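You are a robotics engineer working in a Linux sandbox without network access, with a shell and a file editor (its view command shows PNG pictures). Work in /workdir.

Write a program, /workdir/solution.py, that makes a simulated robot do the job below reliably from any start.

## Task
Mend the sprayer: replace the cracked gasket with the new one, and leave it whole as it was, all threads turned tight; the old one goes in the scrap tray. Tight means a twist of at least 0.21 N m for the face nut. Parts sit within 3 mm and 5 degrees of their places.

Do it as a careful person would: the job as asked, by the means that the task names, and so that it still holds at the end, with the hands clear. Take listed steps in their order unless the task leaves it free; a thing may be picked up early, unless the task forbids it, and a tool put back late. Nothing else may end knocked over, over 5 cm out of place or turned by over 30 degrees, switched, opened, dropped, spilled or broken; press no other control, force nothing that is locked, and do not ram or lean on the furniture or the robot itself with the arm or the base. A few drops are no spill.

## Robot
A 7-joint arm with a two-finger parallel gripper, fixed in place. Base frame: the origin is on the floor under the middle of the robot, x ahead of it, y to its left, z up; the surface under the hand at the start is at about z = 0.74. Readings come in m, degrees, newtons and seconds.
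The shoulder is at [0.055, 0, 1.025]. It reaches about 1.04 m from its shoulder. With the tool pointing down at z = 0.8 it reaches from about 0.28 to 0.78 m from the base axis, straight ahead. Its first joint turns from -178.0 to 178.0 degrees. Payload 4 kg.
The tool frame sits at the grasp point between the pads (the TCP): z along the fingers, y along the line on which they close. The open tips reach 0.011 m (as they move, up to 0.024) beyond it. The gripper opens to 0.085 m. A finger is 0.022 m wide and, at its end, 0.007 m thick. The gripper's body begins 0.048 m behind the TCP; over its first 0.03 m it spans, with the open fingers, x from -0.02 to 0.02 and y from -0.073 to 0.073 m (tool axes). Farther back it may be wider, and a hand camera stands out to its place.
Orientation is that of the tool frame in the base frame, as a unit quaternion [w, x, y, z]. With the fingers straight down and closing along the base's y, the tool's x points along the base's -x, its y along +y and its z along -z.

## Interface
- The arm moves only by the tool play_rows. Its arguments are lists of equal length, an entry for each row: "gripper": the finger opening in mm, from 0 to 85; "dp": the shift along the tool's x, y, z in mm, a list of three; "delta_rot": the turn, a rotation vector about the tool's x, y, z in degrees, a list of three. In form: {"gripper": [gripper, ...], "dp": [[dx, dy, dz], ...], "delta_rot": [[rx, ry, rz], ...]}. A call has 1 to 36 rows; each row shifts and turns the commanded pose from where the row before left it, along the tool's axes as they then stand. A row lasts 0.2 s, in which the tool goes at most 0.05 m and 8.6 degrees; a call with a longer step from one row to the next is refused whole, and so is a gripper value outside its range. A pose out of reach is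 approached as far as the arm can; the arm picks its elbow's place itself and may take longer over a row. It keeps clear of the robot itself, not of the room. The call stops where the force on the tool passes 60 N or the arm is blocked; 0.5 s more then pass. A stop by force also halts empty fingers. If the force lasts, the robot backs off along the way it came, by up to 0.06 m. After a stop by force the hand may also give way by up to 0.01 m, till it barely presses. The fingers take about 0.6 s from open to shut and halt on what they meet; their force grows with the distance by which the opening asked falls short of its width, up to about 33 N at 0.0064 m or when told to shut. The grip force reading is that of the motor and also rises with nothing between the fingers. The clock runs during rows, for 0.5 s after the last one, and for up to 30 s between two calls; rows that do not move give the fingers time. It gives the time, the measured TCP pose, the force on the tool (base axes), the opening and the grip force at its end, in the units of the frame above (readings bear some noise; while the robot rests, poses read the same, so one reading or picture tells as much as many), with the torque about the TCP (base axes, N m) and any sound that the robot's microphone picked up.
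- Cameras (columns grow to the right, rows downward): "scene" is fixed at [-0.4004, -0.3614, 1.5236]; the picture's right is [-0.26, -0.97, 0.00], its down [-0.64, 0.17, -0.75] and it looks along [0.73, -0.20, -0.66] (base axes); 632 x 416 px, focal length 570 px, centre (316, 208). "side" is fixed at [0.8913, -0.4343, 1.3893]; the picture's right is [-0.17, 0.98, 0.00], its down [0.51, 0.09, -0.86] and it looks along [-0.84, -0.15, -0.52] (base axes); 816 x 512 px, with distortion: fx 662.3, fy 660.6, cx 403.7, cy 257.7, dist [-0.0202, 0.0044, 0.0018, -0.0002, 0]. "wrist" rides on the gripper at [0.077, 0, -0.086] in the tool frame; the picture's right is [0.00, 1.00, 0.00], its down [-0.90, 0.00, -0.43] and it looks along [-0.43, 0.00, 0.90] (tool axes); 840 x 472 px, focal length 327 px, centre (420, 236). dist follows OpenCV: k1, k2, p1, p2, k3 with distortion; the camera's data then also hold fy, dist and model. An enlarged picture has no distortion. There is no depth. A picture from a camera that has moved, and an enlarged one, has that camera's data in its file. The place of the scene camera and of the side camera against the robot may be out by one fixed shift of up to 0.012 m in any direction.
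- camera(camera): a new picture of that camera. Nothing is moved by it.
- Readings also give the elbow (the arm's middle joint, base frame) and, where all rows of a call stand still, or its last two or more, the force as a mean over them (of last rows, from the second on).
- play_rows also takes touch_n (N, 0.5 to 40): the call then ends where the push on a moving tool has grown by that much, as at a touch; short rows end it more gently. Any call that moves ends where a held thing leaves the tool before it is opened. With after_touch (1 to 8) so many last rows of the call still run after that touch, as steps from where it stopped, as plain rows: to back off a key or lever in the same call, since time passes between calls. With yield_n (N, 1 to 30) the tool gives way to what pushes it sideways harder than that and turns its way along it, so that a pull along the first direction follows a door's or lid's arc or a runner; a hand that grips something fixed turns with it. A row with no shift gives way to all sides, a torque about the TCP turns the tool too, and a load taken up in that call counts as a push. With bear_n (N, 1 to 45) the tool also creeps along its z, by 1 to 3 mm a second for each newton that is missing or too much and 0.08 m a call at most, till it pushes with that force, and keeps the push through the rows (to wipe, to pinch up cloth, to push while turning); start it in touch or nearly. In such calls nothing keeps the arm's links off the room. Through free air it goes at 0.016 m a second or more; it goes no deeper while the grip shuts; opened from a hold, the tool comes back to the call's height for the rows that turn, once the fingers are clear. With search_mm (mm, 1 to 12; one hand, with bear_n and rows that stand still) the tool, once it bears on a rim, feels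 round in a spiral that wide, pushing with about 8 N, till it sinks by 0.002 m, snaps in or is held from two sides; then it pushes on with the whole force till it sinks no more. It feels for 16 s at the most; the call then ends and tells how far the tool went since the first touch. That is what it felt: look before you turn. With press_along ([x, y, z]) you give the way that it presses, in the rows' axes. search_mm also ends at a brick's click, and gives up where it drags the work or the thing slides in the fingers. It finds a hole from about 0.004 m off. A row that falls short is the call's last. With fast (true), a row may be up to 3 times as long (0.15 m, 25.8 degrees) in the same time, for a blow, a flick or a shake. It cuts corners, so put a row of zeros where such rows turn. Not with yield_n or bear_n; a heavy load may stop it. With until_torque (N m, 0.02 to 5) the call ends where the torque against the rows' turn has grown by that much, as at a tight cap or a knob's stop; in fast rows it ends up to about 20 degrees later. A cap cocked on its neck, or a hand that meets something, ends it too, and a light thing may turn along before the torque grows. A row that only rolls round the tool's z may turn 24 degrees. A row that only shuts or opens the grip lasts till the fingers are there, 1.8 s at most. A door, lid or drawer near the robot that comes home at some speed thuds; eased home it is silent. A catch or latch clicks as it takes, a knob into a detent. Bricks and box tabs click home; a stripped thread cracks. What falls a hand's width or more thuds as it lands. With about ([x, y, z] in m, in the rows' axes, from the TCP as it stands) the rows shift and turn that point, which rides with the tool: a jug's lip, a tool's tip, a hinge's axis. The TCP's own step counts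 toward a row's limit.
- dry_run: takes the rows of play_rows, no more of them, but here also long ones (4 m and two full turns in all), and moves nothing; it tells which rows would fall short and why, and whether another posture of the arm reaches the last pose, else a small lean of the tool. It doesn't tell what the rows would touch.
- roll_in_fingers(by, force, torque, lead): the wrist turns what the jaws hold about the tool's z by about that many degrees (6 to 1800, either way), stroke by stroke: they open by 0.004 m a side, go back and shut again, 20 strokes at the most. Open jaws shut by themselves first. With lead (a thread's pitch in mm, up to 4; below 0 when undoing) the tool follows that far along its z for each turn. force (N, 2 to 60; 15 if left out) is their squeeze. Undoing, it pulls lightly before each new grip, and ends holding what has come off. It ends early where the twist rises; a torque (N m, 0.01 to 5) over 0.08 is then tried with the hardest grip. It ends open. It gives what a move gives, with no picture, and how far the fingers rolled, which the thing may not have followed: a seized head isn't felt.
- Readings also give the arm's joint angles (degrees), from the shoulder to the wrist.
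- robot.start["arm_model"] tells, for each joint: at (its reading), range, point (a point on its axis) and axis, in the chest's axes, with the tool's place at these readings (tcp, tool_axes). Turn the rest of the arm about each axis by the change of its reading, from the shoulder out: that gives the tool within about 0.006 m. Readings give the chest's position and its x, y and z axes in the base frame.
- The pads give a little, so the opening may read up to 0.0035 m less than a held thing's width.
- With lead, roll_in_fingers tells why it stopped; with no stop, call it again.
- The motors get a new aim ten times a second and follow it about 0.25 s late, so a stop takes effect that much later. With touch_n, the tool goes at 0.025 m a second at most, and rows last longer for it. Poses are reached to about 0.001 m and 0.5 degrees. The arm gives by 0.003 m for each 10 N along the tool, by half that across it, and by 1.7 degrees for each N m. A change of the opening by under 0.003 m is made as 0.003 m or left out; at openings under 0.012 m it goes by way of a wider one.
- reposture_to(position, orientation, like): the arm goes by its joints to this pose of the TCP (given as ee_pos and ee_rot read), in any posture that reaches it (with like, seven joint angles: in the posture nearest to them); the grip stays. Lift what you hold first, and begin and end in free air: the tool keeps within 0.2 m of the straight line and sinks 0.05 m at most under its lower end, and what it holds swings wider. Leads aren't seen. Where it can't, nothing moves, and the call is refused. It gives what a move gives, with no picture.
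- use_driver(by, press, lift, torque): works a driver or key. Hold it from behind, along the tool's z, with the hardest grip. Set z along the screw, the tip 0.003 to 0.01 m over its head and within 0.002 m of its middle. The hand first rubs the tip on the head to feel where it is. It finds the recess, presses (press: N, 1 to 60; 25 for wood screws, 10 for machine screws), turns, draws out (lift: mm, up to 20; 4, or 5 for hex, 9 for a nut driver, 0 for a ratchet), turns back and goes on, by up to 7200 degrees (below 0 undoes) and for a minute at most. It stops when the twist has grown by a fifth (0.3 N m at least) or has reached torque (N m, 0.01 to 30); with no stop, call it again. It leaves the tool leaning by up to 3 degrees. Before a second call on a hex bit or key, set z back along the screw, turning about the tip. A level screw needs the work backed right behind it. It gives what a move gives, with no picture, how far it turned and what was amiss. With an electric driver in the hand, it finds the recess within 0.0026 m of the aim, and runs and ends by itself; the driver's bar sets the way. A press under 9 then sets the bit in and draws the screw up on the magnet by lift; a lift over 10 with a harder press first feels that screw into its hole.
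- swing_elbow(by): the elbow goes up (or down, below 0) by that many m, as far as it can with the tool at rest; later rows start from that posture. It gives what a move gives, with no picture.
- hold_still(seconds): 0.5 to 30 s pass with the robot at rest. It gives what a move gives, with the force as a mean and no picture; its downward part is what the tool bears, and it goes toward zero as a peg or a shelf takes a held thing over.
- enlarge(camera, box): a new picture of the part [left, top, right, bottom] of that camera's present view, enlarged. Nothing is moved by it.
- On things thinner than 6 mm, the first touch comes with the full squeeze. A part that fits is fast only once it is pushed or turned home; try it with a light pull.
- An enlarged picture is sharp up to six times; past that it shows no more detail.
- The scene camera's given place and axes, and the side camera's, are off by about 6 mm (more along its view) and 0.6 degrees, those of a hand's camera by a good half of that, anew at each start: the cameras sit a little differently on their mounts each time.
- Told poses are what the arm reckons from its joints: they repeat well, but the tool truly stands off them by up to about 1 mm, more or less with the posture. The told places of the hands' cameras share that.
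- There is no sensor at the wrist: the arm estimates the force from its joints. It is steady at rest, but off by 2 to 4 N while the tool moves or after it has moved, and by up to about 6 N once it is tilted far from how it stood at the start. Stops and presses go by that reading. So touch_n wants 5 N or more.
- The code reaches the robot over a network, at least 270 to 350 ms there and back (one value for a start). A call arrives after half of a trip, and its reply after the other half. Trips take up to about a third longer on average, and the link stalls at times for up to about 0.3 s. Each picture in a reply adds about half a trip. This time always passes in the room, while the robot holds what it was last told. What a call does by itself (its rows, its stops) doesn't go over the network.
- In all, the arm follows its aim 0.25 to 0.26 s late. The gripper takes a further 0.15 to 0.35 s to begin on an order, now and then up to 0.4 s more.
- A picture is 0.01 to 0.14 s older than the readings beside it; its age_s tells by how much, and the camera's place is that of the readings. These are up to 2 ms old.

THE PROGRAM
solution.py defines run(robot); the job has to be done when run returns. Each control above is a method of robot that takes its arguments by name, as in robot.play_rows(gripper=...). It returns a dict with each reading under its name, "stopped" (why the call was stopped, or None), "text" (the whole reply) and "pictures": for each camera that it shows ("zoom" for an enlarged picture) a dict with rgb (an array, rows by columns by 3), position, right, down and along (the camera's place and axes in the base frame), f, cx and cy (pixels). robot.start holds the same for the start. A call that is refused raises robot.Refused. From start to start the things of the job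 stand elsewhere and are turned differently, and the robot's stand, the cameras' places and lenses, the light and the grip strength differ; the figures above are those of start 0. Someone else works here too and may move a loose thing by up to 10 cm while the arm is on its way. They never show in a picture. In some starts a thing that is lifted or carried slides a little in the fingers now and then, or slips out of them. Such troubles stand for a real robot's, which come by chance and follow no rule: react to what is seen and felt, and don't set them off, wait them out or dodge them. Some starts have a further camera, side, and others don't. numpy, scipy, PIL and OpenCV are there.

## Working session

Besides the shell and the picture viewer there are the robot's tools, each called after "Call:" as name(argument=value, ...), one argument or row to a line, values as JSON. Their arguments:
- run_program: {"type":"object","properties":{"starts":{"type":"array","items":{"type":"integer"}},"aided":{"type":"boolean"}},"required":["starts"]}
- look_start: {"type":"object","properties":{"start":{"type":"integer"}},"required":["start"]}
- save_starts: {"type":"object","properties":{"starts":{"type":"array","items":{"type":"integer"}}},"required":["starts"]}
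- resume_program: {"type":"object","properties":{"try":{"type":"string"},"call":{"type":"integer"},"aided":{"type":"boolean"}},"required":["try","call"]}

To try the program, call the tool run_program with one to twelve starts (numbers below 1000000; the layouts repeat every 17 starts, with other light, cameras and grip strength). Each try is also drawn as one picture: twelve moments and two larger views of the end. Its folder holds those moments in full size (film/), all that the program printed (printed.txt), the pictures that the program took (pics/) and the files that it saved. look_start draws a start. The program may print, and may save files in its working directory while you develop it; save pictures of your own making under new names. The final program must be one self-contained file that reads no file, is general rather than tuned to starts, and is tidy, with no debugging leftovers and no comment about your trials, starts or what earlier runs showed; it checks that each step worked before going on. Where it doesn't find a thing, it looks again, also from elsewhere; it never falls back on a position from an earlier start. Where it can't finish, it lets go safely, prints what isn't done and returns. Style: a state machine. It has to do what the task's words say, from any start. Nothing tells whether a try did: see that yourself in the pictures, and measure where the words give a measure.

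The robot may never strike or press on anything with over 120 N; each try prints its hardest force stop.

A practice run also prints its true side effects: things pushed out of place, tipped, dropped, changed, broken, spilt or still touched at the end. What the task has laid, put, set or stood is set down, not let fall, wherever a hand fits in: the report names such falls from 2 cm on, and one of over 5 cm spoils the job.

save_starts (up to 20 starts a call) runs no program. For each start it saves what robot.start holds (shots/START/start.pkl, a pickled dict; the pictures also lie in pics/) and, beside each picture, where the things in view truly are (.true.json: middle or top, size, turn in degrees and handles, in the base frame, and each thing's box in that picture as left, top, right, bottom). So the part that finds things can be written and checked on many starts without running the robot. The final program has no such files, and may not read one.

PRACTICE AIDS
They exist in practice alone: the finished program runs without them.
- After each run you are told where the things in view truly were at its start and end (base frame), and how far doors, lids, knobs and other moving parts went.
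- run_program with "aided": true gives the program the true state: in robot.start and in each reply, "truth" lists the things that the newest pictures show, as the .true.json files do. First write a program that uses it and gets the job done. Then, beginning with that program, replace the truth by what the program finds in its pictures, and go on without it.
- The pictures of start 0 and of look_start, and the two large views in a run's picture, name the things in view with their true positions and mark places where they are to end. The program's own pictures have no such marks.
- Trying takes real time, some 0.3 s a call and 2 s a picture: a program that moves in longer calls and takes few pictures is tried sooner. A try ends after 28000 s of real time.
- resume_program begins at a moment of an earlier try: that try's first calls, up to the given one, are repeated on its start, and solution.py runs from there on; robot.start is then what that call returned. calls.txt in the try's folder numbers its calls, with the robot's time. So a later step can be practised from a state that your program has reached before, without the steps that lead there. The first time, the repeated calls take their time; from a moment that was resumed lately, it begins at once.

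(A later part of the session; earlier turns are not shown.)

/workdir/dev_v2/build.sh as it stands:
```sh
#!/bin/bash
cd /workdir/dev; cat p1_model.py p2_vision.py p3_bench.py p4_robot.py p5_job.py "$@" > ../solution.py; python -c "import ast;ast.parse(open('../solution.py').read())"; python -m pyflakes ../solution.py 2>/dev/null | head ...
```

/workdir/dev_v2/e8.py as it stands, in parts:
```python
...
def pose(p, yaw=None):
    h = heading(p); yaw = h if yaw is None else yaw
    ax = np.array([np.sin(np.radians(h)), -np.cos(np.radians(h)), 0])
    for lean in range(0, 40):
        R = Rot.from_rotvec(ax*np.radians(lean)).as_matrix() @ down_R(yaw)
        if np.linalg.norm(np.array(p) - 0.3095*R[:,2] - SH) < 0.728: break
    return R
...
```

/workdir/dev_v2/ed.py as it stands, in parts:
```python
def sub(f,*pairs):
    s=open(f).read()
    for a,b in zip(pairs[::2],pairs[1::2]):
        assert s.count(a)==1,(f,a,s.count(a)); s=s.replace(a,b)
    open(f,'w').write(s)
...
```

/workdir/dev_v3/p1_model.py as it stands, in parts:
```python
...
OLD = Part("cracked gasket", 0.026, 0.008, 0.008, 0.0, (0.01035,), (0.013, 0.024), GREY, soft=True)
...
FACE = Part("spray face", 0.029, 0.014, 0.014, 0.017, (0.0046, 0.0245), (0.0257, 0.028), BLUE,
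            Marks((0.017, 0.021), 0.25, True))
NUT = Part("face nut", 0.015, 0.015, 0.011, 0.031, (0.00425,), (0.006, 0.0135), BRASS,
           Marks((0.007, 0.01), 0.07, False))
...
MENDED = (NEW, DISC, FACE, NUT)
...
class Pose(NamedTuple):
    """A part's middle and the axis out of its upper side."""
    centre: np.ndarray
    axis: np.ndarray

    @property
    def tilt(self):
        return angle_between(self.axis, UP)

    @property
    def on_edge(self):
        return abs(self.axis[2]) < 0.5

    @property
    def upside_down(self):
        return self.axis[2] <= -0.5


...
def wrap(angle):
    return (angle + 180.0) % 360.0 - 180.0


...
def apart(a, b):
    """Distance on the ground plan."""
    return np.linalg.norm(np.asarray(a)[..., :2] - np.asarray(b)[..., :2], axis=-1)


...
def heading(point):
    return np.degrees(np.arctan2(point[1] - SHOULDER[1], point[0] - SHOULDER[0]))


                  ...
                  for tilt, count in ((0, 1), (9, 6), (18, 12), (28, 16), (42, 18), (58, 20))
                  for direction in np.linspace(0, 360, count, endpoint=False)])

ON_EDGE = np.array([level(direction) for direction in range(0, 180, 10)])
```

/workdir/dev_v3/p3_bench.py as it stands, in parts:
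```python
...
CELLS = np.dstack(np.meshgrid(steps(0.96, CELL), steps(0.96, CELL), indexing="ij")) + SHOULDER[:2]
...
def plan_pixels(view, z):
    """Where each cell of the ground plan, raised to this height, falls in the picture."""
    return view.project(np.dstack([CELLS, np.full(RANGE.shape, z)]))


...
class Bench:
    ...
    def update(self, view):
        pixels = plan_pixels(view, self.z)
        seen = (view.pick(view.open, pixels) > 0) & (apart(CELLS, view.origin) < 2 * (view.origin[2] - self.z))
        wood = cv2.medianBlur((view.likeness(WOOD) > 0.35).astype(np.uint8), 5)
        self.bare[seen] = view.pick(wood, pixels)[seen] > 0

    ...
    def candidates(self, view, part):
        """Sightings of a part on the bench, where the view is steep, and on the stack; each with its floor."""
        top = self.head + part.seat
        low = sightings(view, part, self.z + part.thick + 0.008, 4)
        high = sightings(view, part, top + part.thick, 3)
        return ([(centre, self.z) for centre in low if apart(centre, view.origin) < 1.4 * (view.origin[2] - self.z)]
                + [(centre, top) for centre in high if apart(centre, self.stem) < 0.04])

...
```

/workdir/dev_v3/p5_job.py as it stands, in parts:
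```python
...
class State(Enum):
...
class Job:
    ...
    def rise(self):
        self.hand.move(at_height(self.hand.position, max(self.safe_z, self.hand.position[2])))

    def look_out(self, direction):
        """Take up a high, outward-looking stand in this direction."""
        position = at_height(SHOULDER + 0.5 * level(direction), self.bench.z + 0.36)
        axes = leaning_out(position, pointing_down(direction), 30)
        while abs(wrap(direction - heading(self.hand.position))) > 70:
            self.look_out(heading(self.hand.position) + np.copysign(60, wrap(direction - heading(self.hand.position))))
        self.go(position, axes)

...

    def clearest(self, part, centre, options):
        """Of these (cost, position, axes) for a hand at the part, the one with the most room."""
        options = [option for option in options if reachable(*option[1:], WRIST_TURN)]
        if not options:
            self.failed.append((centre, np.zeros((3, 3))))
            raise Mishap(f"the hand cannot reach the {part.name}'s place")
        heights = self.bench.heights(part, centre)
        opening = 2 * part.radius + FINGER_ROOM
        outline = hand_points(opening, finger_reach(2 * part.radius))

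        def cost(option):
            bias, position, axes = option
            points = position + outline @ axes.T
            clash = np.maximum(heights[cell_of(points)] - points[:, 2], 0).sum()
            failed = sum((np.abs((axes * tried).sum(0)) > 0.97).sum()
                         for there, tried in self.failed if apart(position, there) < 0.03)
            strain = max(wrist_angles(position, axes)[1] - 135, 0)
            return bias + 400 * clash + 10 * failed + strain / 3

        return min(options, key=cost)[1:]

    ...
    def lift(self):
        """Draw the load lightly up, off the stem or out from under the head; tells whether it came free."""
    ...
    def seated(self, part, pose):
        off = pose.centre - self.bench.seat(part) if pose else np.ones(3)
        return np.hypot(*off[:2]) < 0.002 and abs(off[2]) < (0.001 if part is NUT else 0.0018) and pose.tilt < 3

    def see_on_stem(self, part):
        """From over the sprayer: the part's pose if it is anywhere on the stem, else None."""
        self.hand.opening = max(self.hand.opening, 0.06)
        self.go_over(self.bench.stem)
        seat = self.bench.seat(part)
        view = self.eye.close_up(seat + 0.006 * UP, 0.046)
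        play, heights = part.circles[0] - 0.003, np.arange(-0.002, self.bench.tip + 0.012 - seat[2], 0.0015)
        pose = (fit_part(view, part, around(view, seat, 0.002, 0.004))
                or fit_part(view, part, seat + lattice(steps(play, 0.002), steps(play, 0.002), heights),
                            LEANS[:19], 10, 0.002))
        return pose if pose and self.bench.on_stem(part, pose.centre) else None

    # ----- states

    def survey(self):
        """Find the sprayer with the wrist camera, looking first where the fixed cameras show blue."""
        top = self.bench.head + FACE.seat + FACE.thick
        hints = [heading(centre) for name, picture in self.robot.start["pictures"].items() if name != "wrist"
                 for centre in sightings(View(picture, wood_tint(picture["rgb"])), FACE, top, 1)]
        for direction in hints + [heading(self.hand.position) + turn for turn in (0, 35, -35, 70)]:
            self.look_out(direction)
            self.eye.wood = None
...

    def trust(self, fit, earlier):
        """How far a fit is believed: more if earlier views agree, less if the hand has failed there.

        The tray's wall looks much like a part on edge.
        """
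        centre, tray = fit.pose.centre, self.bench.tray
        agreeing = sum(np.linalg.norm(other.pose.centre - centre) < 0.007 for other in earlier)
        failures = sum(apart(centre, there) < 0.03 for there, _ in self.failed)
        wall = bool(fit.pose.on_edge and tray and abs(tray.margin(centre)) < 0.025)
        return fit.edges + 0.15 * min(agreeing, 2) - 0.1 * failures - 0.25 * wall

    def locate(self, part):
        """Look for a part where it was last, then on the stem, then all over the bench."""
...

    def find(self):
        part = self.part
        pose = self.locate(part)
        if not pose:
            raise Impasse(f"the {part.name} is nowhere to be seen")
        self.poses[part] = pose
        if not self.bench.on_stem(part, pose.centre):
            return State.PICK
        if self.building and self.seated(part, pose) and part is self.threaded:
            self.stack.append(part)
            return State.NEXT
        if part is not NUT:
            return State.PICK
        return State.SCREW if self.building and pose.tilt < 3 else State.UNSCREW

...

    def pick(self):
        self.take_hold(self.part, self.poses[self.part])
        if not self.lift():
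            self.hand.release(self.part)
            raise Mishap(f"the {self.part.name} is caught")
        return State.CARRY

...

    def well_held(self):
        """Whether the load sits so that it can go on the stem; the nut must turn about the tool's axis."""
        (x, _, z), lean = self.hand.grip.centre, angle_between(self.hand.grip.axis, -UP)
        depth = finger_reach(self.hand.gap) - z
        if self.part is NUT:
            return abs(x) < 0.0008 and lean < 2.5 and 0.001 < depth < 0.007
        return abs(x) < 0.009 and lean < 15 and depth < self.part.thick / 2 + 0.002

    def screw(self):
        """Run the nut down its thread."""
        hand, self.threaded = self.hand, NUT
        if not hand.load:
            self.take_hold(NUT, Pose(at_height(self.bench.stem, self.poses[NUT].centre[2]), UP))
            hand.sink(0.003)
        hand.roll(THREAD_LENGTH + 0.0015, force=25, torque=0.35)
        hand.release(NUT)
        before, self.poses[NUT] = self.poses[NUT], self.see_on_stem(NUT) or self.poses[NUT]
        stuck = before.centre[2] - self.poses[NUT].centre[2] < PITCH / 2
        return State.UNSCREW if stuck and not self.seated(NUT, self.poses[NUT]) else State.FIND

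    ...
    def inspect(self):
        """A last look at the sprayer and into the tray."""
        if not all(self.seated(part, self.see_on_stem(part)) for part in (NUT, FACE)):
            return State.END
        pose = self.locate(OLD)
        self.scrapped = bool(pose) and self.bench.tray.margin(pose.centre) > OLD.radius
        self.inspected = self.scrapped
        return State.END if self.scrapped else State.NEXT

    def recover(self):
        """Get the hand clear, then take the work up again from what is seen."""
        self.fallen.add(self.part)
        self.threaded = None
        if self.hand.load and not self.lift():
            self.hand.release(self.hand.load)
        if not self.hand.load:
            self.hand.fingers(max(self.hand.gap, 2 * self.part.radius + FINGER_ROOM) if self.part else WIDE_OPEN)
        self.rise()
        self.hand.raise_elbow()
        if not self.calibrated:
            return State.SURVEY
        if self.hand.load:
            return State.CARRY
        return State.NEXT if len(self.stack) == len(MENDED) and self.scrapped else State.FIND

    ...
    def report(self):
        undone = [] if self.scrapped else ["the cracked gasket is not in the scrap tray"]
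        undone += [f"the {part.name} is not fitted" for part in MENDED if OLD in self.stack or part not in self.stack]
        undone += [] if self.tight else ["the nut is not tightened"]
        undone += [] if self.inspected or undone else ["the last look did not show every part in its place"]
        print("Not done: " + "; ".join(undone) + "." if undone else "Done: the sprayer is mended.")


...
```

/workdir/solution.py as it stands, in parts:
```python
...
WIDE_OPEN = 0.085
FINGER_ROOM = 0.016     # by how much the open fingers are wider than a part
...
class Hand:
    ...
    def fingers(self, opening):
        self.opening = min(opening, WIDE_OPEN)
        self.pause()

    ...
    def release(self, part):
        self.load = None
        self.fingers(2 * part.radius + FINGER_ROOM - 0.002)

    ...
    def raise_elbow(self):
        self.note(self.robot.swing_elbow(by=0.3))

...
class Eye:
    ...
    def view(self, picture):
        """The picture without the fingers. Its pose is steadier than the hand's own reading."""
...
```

```bash
cd /workdir/dev; cat > t1.py <<'E'
from ed import *
sub('p1_model.py',
'''
    @property
    def upside_down(self):
        return self.axis[2] <= -0.5
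''','',
'''                  for direction in np.linspace(0, 360, count, endpoint=False)])

ON_EDGE''','''                  for direction in np.linspace(0, 360, count, endpoint=False)])
ON_EDGE''')
sub('p3_bench.py',
'''        pixels = plan_pixels(view, self.z)
        seen = (view.pick(view.open, pixels) > 0) & (apart(CELLS, view.origin) < 2 * (view.origin[2] - self.z))
''','''        """Note where this view shows bare wood, leaving out what it sees at a flat angle."""
        pixels, height = plan_pixels(view, self.z), view.origin[2] - self.z
        seen = (view.pick(view.open, pixels) > 0) & (apart(CELLS, view.origin) < 2 * height)
''',
'''        """Sightings of a part on the bench, where the view is steep, and on the stack; each with its floor."""
        top = self.head + part.seat
''','''        """Sightings of a part on the bench and on the stack, each with the height of its floor."""
        top, height = self.head + part.seat, view.origin[2] - self.z
''',
'''apart(centre, view.origin) < 1.4 * (view.origin[2] - self.z)]''','''apart(centre, view.origin) < 1.4 * height]''')
sub('p5_job.py',
'''        while abs(wrap(direction - heading(self.hand.position))) > 70:
            self.look_out(heading(self.hand.position) + np.copysign(60, wrap(direction - heading(self.hand.position))))
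''','''        swing = wrap(direction - heading(self.hand.position))
        if abs(swing) > 70:
            self.look_out(direction - np.copysign(min(abs(swing) / 2, 60), swing))
''',
'''        off = pose.centre - self.bench.seat(part) if pose else np.ones(3)
        return np.hypot(*off[:2]) < 0.002 and abs(off[2]) < (0.001 if part is NUT else 0.0018) and pose.tilt < 3
''','''        """Whether this pose, if there is one, is the part's place on the stem."""
        if not pose:
            return False
        seat, play = self.bench.seat(part), 0.001 if part is NUT else 0.0018
        return apart(pose.centre, seat) < 0.002 and abs(pose.centre[2] - seat[2]) < play and pose.tilt < 3
''',
'''        self.fallen.add(self.part)
        self.threaded = None
        if self.hand.load and not self.lift():
            self.hand.release(self.hand.load)
        if not self.hand.load:
            self.hand.fingers(max(self.hand.gap, 2 * self.part.radius + FINGER_ROOM) if self.part else WIDE_OPEN)
        self.rise()
        self.hand.raise_elbow()
        if not self.calibrated:
            return State.SURVEY
        if self.hand.load:
''','''        hand, self.threaded = self.hand, None
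        self.fallen.add(self.part)
        if hand.load and not self.lift():
            hand.release(hand.load)
        if not hand.load:
            hand.fingers(max(hand.gap, 2 * self.part.radius + FINGER_ROOM) if self.part else WIDE_OPEN)
        self.rise()
        hand.raise_elbow()
        if not self.calibrated:
            return State.SURVEY
        if hand.load:
''',
'''        undone += [f"the {part.name} is not fitted" for part in MENDED if OLD in self.stack or part not in self.stack]
''','''        fitted = [] if OLD in self.stack else self.stack
        undone += [f"the {part.name} is not fitted" for part in MENDED if part not in fitted]
''',
'''self.seated(part, self.see_on_stem(part)) for part in (NUT, FACE)''','''self.seated(part, self.locate(part)) for part in (NUT, FACE)''',
'''    def find(self):
        part = self.part
''','''    def find(self):
        """Locate the part in work, and choose from where it is what is done with it."""
        part = self.part
''',
'''    def pick(self):
''','''    def pick(self):
        """Grip the part and lift it clear."""
''')
E
python t1.py; grep -n "def trust" -A36 p5_job.py | head -5; python - <<'E'
from ed import *
s=open('p5_job.py').read()
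# helpers that judge or search belong with their kind, not among the states
i=s.index('    def trust('); j=s.index('    def find(')
blk=s[i:j]; s=s[:i]+s[j:]
i=s.index('    def well_held('); j=s.index('    def screw(')
wh=s[i:j]; s=s[:i]+s[j:]
s=s.replace('    def see_on_stem(', wh+'    # ----- searching\n\n    def see_on_stem(')
s=s.replace('    # ----- states\n', blk+'    # ----- states\n')
s=s.replace('    def clearest(', '    # ----- handling\n\n    def clearest(')
open('p5_job.py','w').write(s)
E
./build.sh; grep -n "    def \|# -----" p5_job.py | awk -F'[ (]+' '{printf "%s ", $3 $4}' | cut -c1-1500; awk 'length>110' ../solution.py; grep -n -B3 "^# ---------------------------------------------------------------------------------------------$" ../solution.py | grep -v "# [A-Z]" | head -40 | cut -c1-60
```

```text
341:    def trust(self, fit, earlier):
342-        """How far a fit is believed: more if earlier views agree, less if the hand has failed there.
343-
344-        The tray's wall looks much like a part on edge.
345-        """
1442 ../solution.py
  __init__self, runself): -----moving safe_zself): goself, go_overself, riseself): look_outself, look_roundself): overviewsself, -----handling clearestself, costoption): plan_gripself, facingaxis, placingself, settleself, look_againself, take_holdself, liftself): set_downself, optionturn): -----judging buildingself): seatedself, well_heldself): -----searching see_on_stemself, trustself, locateself, -----states surveyself): calibrateself): nextself): findself): unscrewself): pickself): carryself): parkself): scrapself): fitself): screwself): tightenself): inspectself): recoverself): -----the lay_downself): stand_clearself): withdrawself): reportself): 
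15-from scipy.optimize import least_squares
16-from scipy.spatial.transform import Rotation
17-
18:# -------------------------------------------------------
20:# -------------------------------------------------------
--
81-SPRAYER_OUTLINE = ((0.035, 0.133), (0.014, 0.146))     # 
82-LEVER_REACH, LEVER_HEIGHT = 0.07, 0.085
83-
84:# -------------------------------------------------------
86:# -------------------------------------------------------
--
241-ON_EDGE = np.array([level(direction) for direction in ra
242-
243-
244:# ------------------------------------------------------
246:# ------------------------------------------------------
--
496-    return solved.x[:6], np.append(solved.x[6:], height)
497-
498-
499:# ------------------------------------------------------
501:# ------------------------------------------------------
--
643-    return tuple(np.moveaxis(np.clip(index, 0, len(CELLS
644-
645-
646:# ------------------------------------------------------
648:# ------------------------------------------------------
--
863-        return False
864-
865-
866:# ------------------------------------------------------
868:# ------------------------------------------------------
```

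Call:
run_program(
  starts=[200,201,202,203,204,205,206,207,208,209,210,211],
  aided=false,
)

```text
start 200: the program ran to its end; ended at 908 s after 307 calls; force stops 0; side effects: none; picture: runs/044_start200/film.png
truly, at the start (base frame, m): new gasket middle [0.76, -0.1, 0.76], turned -100.0 degrees; flow disc middle [0.715, 0.2, 0.852], turned -90.0 degrees; spray face middle [0.715, 0.2, 0.864], turned -90.0 degrees; face nut middle [0.715, 0.2, 0.878], turned -90.0 degrees; cracked gasket middle [0.715, 0.2, 0.844], turned -90.0 degrees; scrap top [0.759, 0.052, 0.744], turned -95.0 degrees
truly, at the end (base frame, m): new gasket middle [0.716, 0.2, 0.844], turned -76.0 degrees; flow disc middle [0.715, 0.201, 0.852], turned -86.0 degrees; spray face middle [0.716, 0.2, 0.864], turned -84.0 degrees; face nut middle [0.715, 0.2, 0.878], turned 46.0 degrees; cracked gasket middle [0.76, 0.051, 0.748], turned -102.0 degrees; scrap top [0.759, 0.052, 0.744], turned -95.0 degrees; scrap tray middle [0.759, 0.052, 0.752], turned -95.0 degrees; gasket peg middle [0.76, -0.1, 0.753], turned -100.0 degrees; leaflet middle [0.959, 0.227, 0.873], turned -94.0 degrees
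PARK: the spray face slipped out of the fingers
TIGHTEN: the nut bears 0.69 N m
Done: the sprayer is mended.

start 201: the program ran to its end; ended at 925 s after 326 calls; force stops 0; side effects: none; picture: runs/044_start201/film.png
truly, at the start (base frame, m): new gasket middle [0.022, -0.484, 0.76], turned 165.0 degrees; flow disc middle [0.2, -0.615, 0.852], turned -180.0 degrees; spray face middle [0.2, -0.615, 0.864], turned -180.0 degrees; face nut middle [0.2, -0.615, 0.878], turned -180.0 degrees; cracked gasket middle [0.2, -0.615, 0.844], turned -180.0 degrees; scrap top [0.049, -0.699, 0.744], turned -154.0 degrees; gasket peg middle [0.022, -0.484, 0.753], turned 165.0 degrees
truly, at the end (base frame, m): new gasket middle [0.2, -0.616, 0.844], turned 177.0 degrees; flow disc middle [0.2, -0.615, 0.852], turned 178.0 degrees; spray face middle [0.2, -0.615, 0.864], turned 177.0 degrees; face nut middle [0.2, -0.615, 0.878], turned 178.0 degrees; cracked gasket middle [0.051, -0.699, 0.748], turned 166.0 degrees; scrap top [0.049, -0.7, 0.744], turned -154.0 degrees; scrap tray middle [0.049, -0.7, 0.752], turned -154.0 degrees; leaflet middle [0.092, -0.928, 0.873], turned 180.0 degrees; gasket peg middle [0.022, -0.484, 0.753], turned 165.0 degrees
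PARK: the flow disc slipped out of the fingers
TIGHTEN: the nut bears 0.69 N m
Done: the sprayer is mended.

start 202: the program ran to its end; ended at 822 s after 273 calls; force stops 0; side effects: none; picture: runs/044_start202/film.png
truly, at the start (base frame, m): new gasket middle [0.036, -0.489, 0.76], turned 175.0 degrees; flow disc middle [0.2, -0.615, 0.852], turned -180.0 degrees; spray face middle [0.2, -0.615, 0.864], turned -180.0 degrees; face nut middle [0.2, -0.615, 0.878], turned -180.0 degrees; cracked gasket middle [0.2, -0.615, 0.844], turned -180.0 degrees; scrap top [0.043, -0.611, 0.744], turned -179.0 degrees; gasket peg middle [0.036, -0.489, 0.753], turned 175.0 degrees
truly, at the end (base frame, m): new gasket middle [0.2, -0.615, 0.844], turned -174.0 degrees; flow disc middle [0.2, -0.615, 0.852], turned 177.0 degrees; spray face middle [0.2, -0.615, 0.864], turned 178.0 degrees; face nut middle [0.2, -0.615, 0.878], turned 178.0 degrees; cracked gasket middle [0.043, -0.611, 0.748], turned 165.0 degrees; scrap top [0.043, -0.611, 0.744], turned -179.0 degrees; scrap tray middle [0.043, -0.611, 0.752], turned -179.0 degrees; gasket peg middle [0.036, -0.489, 0.753], turned 175.0 degrees; leaflet middle [0.093, -0.886, 0.873], turned -176.0 degrees
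TIGHTEN: the nut bears 0.66 N m
Done: the sprayer is mended.

start 203: the program ran to its end; ended at 849 s after 275 calls; force stops 0; side effects: none; picture: runs/044_start203/film.png
truly, at the start (base frame, m): new gasket middle [0.19, -0.532, 0.76], turned -157.0 degrees; flow disc middle [0.3, -0.615, 0.852], turned -180.0 degrees; spray face middle [0.3, -0.615, 0.864], turned -180.0 degrees; face nut middle [0.3, -0.615, 0.878], turned -180.0 degrees; cracked gasket middle [0.3, -0.615, 0.844], turned -180.0 degrees; scrap top [0.047, -0.713, 0.744], turned -160.0 degrees
truly, at the end (base frame, m): new gasket middle [0.3, -0.616, 0.844], turned -146.0 degrees; flow disc middle [0.299, -0.615, 0.852], turned -177.0 degrees; spray face middle [0.3, -0.615, 0.864], turned 179.0 degrees; face nut middle [0.3, -0.615, 0.878], turned -173.0 degrees; cracked gasket middle [0.048, -0.712, 0.748], turned 158.0 degrees; scrap top [0.047, -0.713, 0.744], turned -160.0 degrees; scrap tray middle [0.047, -0.713, 0.752], turned -160.0 degrees; gasket peg middle [0.19, -0.532, 0.753], turned -156.0 degrees; leaflet middle [0.397, -0.866, 0.873], turned 171.0 degrees
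PICK: the flow disc is no longer there
TIGHTEN: the nut bears 0.57 N m
Done: the sprayer is mended.

start 204: the program ran to its end; ended at 815 s after 276 calls; force stops 0; side effects: none; picture: runs/044_start204/film.png
truly, at the start (base frame, m): new gasket middle [0.174, -0.493, 0.76], turned -171.0 degrees; flow disc middle [0.3, -0.615, 0.852], turned -180.0 degrees; spray face middle [0.3, -0.615, 0.864], turned -180.0 degrees; face nut middle [0.3, -0.615, 0.878], turned -180.0 degrees; cracked gasket middle [0.3, -0.615, 0.844], turned -180.0 degrees; scrap top [0.08, -0.679, 0.744], turned 171.0 degrees; gasket peg middle [0.174, -0.493, 0.753], turned -171.0 degrees
truly, at the end (base frame, m): new gasket middle [0.3, -0.615, 0.844], turned -164.0 degrees; flow disc middle [0.3, -0.615, 0.852], turned 179.0 degrees; spray face middle [0.3, -0.615, 0.864], turned 179.0 degrees; face nut middle [0.3, -0.615, 0.878], turned -174.0 degrees; cracked gasket middle [0.079, -0.681, 0.748], turned 161.0 degrees; scrap top [0.08, -0.679, 0.744], turned 171.0 degrees; scrap tray middle [0.08, -0.679, 0.752], turned 171.0 degrees; leaflet middle [0.249, -0.9, 0.873], turned 179.0 degrees; gasket peg middle [0.174, -0.493, 0.753], turned -171.0 degrees
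PICK: the spray face is no longer there
TIGHTEN: the nut bears 0.61 N m
Done: the sprayer is mended.

start 205: the program ran to its end; ended at 932 s after 314 calls; force stops 0; side effects: none; picture: runs/044_start205/film.png
truly, at the start (base frame, m): new gasket middle [0.096, -0.495, 0.76], turned 157.0 degrees; flow disc middle [0.3, -0.615, 0.852], turned -180.0 degrees; spray face middle [0.3, -0.615, 0.864], turned -180.0 degrees; face nut middle [0.3, -0.615, 0.878], turned -180.0 degrees; cracked gasket middle [0.3, -0.615, 0.844], turned -180.0 degrees; scrap top [0.058, -0.707, 0.744], turned -163.0 degrees; gasket peg middle [0.096, -0.495, 0.753], turned 157.0 degrees
truly, at the end (base frame, m): new gasket middle [0.3, -0.616, 0.844], turned 178.0 degrees; flow disc middle [0.3, -0.616, 0.852], turned 179.0 degrees; spray face middle [0.3, -0.615, 0.864], turned 179.0 degrees; face nut middle [0.3, -0.615, 0.878], turned 3.0 degrees; cracked gasket middle [0.058, -0.709, 0.748], turned 159.0 degrees; scrap top [0.058, -0.707, 0.744], turned -163.0 degrees; scrap tray middle [0.058, -0.707, 0.752], turned -163.0 degrees; gasket peg middle [0.096, -0.495, 0.753], turned 157.0 degrees; leaflet middle [0.272, -0.935, 0.873], turned 177.0 degrees
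FIT: the face nut slipped out of the fingers
PICK: the face nut is no longer there
TIGHTEN: the nut bears 0.66 N m
Done: the sprayer is mended.

start 206: the program ran to its end; ended at 821 s after 268 calls; force stops 0; side effects: none; picture: runs/044_start206/film.png
truly, at the start (base frame, m): new gasket middle [0.043, -0.556, 0.76], turned 168.0 degrees; flow disc middle [0.25, -0.615, 0.852], turned -180.0 degrees; spray face middle [0.25, -0.615, 0.864], turned -180.0 degrees; face nut middle [0.25, -0.615, 0.878], turned -180.0 degrees; cracked gasket middle [0.25, -0.615, 0.844], turned -180.0 degrees; scrap top [0.015, -0.722, 0.744], turned 175.0 degrees
truly, at the end (base frame, m): new gasket middle [0.25, -0.615, 0.844], turned -175.0 degrees; flow disc middle [0.25, -0.615, 0.852], turned 180.0 degrees; spray face middle [0.25, -0.615, 0.864], turned -179.0 degrees; face nut middle [0.25, -0.615, 0.878], turned -179.0 degrees; cracked gasket middle [0.016, -0.722, 0.748], turned 160.0 degrees; scrap top [0.015, -0.722, 0.744], turned 175.0 degrees; scrap tray middle [0.015, -0.722, 0.752], turned 175.0 degrees; gasket peg middle [0.043, -0.556, 0.753], turned 168.0 degrees; leaflet middle [0.337, -0.864, 0.873], turned 172.0 degrees
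TIGHTEN: the nut bears 0.53 N m
Done: the sprayer is mended.

start 207: the program ran to its end; ended at 846 s after 261 calls; force stops 0; side effects: none; picture: runs/044_start207/film.png
truly, at the start (base frame, m): new gasket middle [0.267, -0.503, 0.76], turned -176.0 degrees; flow disc middle [0.35, -0.615, 0.852], turned -180.0 degrees; spray face middle [0.35, -0.615, 0.864], turned -180.0 degrees; face nut middle [0.35, -0.615, 0.878], turned -180.0 degrees; cracked gasket middle [0.35, -0.615, 0.844], turned -180.0 degrees; scrap top [0.179, -0.649, 0.744], turned 163.0 degrees
truly, at the end (base frame, m): new gasket middle [0.349, -0.615, 0.844], turned -174.0 degrees; flow disc middle [0.35, -0.615, 0.852], turned 178.0 degrees; spray face middle [0.35, -0.614, 0.864], turned -173.0 degrees; face nut middle [0.35, -0.615, 0.878], turned -170.0 degrees; cracked gasket middle [0.18, -0.65, 0.748], turned 165.0 degrees; scrap top [0.179, -0.649, 0.744], turned 163.0 degrees; scrap tray middle [0.179, -0.649, 0.752], turned 163.0 degrees; leaflet middle [0.273, -0.883, 0.873], turned -175.0 degrees; gasket peg middle [0.267, -0.503, 0.753], turned -176.0 degrees
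TIGHTEN: the nut bears 0.59 N m
Done: the sprayer is mended.

start 208: the program ran to its end; ended at 856 s after 290 calls; force stops 0; side effects: none; picture: runs/044_start208/film.png
truly, at the start (base frame, m): new gasket middle [0.186, -0.565, 0.76], turned 160.0 degrees; spray face middle [0.35, -0.615, 0.864], turned -180.0 degrees; face nut middle [0.35, -0.615, 0.878], turned -180.0 degrees; cracked gasket middle [0.35, -0.615, 0.844], turned -180.0 degrees; scrap top [0.081, -0.702, 0.744], turned -178.0 degrees
truly, at the end (base frame, m): new gasket middle [0.351, -0.615, 0.844], turned 171.0 degrees; flow disc middle [0.35, -0.616, 0.852], turned 179.0 degrees; spray face middle [0.35, -0.615, 0.864], turned 179.0 degrees; face nut middle [0.35, -0.615, 0.878], turned -170.0 degrees; cracked gasket middle [0.082, -0.703, 0.748], turned 157.0 degrees; scrap top [0.081, -0.703, 0.744], turned -178.0 degrees; scrap tray middle [0.081, -0.703, 0.752], turned -178.0 degrees; leaflet middle [0.247, -0.901, 0.873], turned 176.0 degrees; gasket peg middle [0.186, -0.565, 0.753], turned 160.0 degrees
TIGHTEN: the nut bears 0.70 N m
Done: the sprayer is mended.

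start 209: the program ran to its end; ended at 817 s after 262 calls; force stops 0; side effects: none; picture: runs/044_start209/film.png
truly, at the start (base frame, m): new gasket middle [0.323, -0.481, 0.76], turned -115.0 degrees; flow disc middle [0.505, -0.506, 0.852], turned -135.0 degrees; spray face middle [0.505, -0.506, 0.864], turned -135.0 degrees; face nut middle [0.505, -0.506, 0.878], turned -135.0 degrees; cracked gasket middle [0.505, -0.506, 0.844], turned -135.0 degrees; scrap top [0.366, -0.69, 0.744], turned -109.0 degrees
truly, at the end (base frame, m): new gasket middle [0.506, -0.507, 0.844], turned -103.0 degrees; flow disc middle [0.505, -0.506, 0.852], turned -135.0 degrees; spray face middle [0.505, -0.506, 0.864], turned -137.0 degrees; face nut middle [0.505, -0.506, 0.878], turned -127.0 degrees; cracked gasket middle [0.367, -0.693, 0.748], turned -152.0 degrees; scrap top [0.366, -0.69, 0.744], turned -109.0 degrees; scrap tray middle [0.366, -0.69, 0.752], turned -109.0 degrees; leaflet middle [0.598, -0.788, 0.873], turned -136.0 degrees; gasket peg middle [0.324, -0.481, 0.753], turned -115.0 degrees
TIGHTEN: the nut bears 0.65 N m
Done: the sprayer is mended.

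start 210: the program ran to its end; ended at 963 s after 297 calls; force stops 0; side effects: none; picture: runs/044_start210/film.png
truly, at the start (base frame, m): new gasket middle [0.032, -0.564, 0.76], turned -163.0 degrees; flow disc middle [0.3, -0.615, 0.852], turned -180.0 degrees; spray face middle [0.3, -0.615, 0.864], turned -180.0 degrees; face nut middle [0.3, -0.615, 0.878], turned -180.0 degrees; cracked gasket middle [0.3, -0.615, 0.844], turned -180.0 degrees; scrap top [0.07, -0.695, 0.744], turned 180.0 degrees
truly, at the end (base frame, m): new gasket middle [0.301, -0.615, 0.844], turned -144.0 degrees; flow disc middle [0.301, -0.615, 0.852], turned -179.0 degrees; spray face middle [0.301, -0.615, 0.864], turned -176.0 degrees; face nut middle [0.3, -0.615, 0.878], turned 166.0 degrees; cracked gasket middle [0.071, -0.698, 0.748], turned 164.0 degrees; scrap top [0.07, -0.695, 0.744], turned -180.0 degrees; scrap tray middle [0.07, -0.695, 0.752], turned -180.0 degrees; gasket peg middle [0.032, -0.564, 0.753], turned -163.0 degrees; leaflet middle [0.323, -0.873, 0.873], turned 177.0 degrees
TIGHTEN: the nut bears 0.66 N m
Done: the sprayer is mended.

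start 211: the program ran to its end; ended at 957 s after 316 calls; force stops 0; side effects: none; picture: runs/044_start211/film.png
truly, at the start (base frame, m): new gasket middle [0.13, -0.492, 0.76], turned 176.0 degrees; flow disc middle [0.2, -0.615, 0.852], turned -180.0 degrees; spray face middle [0.2, -0.615, 0.864], turned -180.0 degrees; face nut middle [0.2, -0.615, 0.878], turned -180.0 degrees; cracked gasket middle [0.2, -0.615, 0.844], turned -180.0 degrees; scrap top [-0.019, -0.642, 0.744], turned -173.0 degrees; gasket peg middle [0.13, -0.492, 0.753], turned 176.0 degrees; scrap tray middle [-0.019, -0.642, 0.752], turned -173.0 degrees
truly, at the end (base frame, m): new gasket middle [0.2, -0.615, 0.844], turned 178.0 degrees; flow disc middle [0.2, -0.616, 0.852], turned 177.0 degrees; spray face middle [0.199, -0.615, 0.864], turned 177.0 degrees; face nut middle [0.2, -0.615, 0.878], turned 174.0 degrees; cracked gasket middle [-0.02, -0.645, 0.748], turned 159.0 degrees; scrap top [-0.019, -0.643, 0.744], turned -173.0 degrees; scrap tray middle [-0.019, -0.643, 0.752], turned -173.0 degrees; leaflet middle [0.111, -0.903, 0.873], turned -178.0 degrees; gasket peg middle [0.13, -0.492, 0.753], turned 176.0 degrees
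UNSCREW: the face nut slipped out of the fingers
PICK: the fingers did not close on the face nut
TIGHTEN: the nut bears 0.68 N m
Done: the sprayer is mended.
```

```bash
cd /workdir/runs; ls 044_start205 044_start205/film; ls 044_start205/pics | tail -8; tail -8 044_start205/calls.txt | cut -c1-200; ls ../shots | head -3; cat ../shots/0/pics/*side*.true.json 2>/dev/null | head -c 2500 || true
```

```text
044_start205:
calls.txt
film
film.png
pics
printed.txt
solution.py

044_start205/film:
00_0s.png
01_18s.png
02_37s.png
03_49s.png
04_209s.png
05_341s.png
06_400s.png
07_470s.png
08_551s.png
09_612s.png
10_784s.png
11_932s.png
337_zoom.json
337_zoom.png
339_zoom.json
339_zoom.png
341_wrist.json
341_wrist.png
342_zoom.json
342_zoom.png
307 921.6 s enlarge
308 923.0 s play_rows
309 923.4 s enlarge
310 926.2 s play_rows
311 926.6 s camera
312 927.7 s enlarge
313 929.5 s play_rows
314 931.4 s play_rows
0
1
10
{"time_s": 0.0, "things": [{"name": "new gasket", "centre": [0.174, -0.493, 0.76], "size": [0.052, 0.052, 0.008], "yaw": -171.0, "tilt": 0, "foot_top_z": [0.756, 0.764], "box": [430, 361, 467, 390]}, {"name": "flow disc", "centre": [0.3, -0.615, 0.852], "size": [0.047, 0.047, 0.009], "yaw": -180.0, "tilt": 0, "foot_top_z": [0.848, 0.857], "box": [323, 380, 358, 389]}, {"name": "spray face", "centre": [0.3, -0.615, 0.864], "size": [0.058, 0.058, 0.014], "yaw": -180.0, "tilt": 0, "foot_top_z": [0.857, 0.871], "box": [315, 347, 363, 387]}, {"name": "face nut", "centre": [0.3, -0.615, 0.878], "size": [0.03, 0.03, 0.015], "yaw": -180.0, "tilt": 0, "foot_top_z": [0.871, 0.886], "box": [326, 344, 352, 367]}, {"name": "cracked gasket", "centre": [0.3, -0.615, 0.844], "size": [0.052, 0.052, 0.008], "yaw": -180.0, "tilt": 0, "foot_top_z": [0.84, 0.848], "box": [318, 377, 362, 396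]}, {"name": "scrap", "top": [0.08, -0.679, 0.744], "size": [0.134, 0.104], "yaw": 171.0}]}
```

View /workdir/runs/044_start205/film.png

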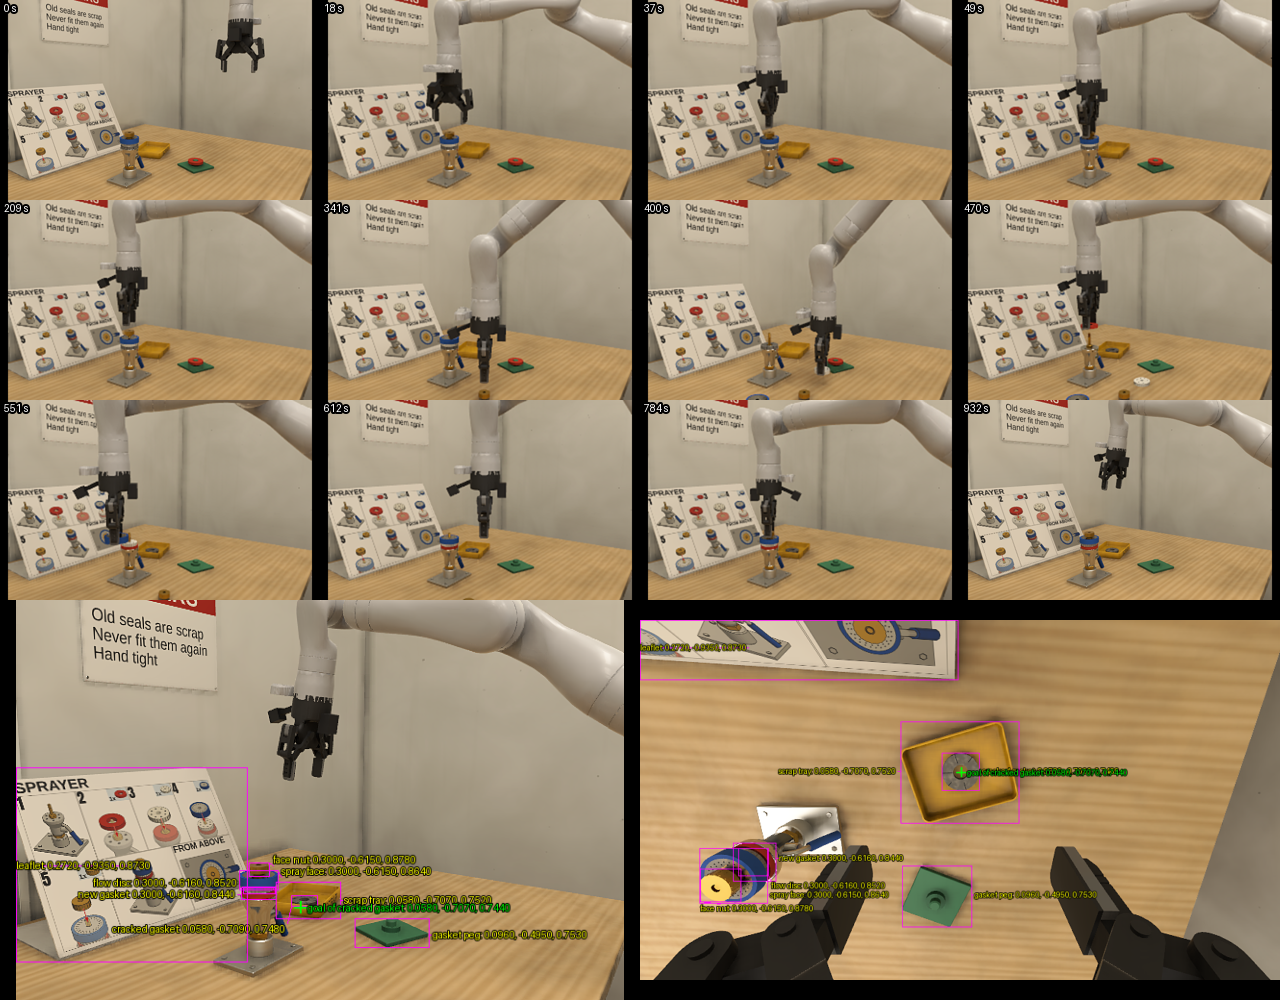

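```bash
cd /workdir/dev; cat > endm.py <<'E'
import sys,glob,os,cv2,numpy as np
tiles=[]
runs=sorted(glob.glob('../runs/%s_*'%sys.argv[1]))
def tile(p,t):
    im=cv2.resize(cv2.imread(p),(250,250),interpolation=cv2.INTER_AREA); cv2.putText(im,t,(4,18),0,0.55,(0,0,0),3); cv2.putText(im,t,(4,18),0,0.55,(255,255,255),1); return im
z=sorted(glob.glob(runs[0]+'/pics/*_zoom.png')); tiles.append(tile(z[6],'before'))
for r in runs:
    z=sorted(glob.glob(r+'/pics/*_zoom.png')); tiles.append(tile(z[-2],r.split('start')[1]))
while len(tiles)%5: tiles.append(np.zeros_like(tiles[0]))
cv2.imwrite('/tmp/a.png',np.vstack([np.hstack(tiles[i:i+5]) for i in range(0,len(tiles),5)]))
E
python endm.py 044
```

```text
(no output)
```

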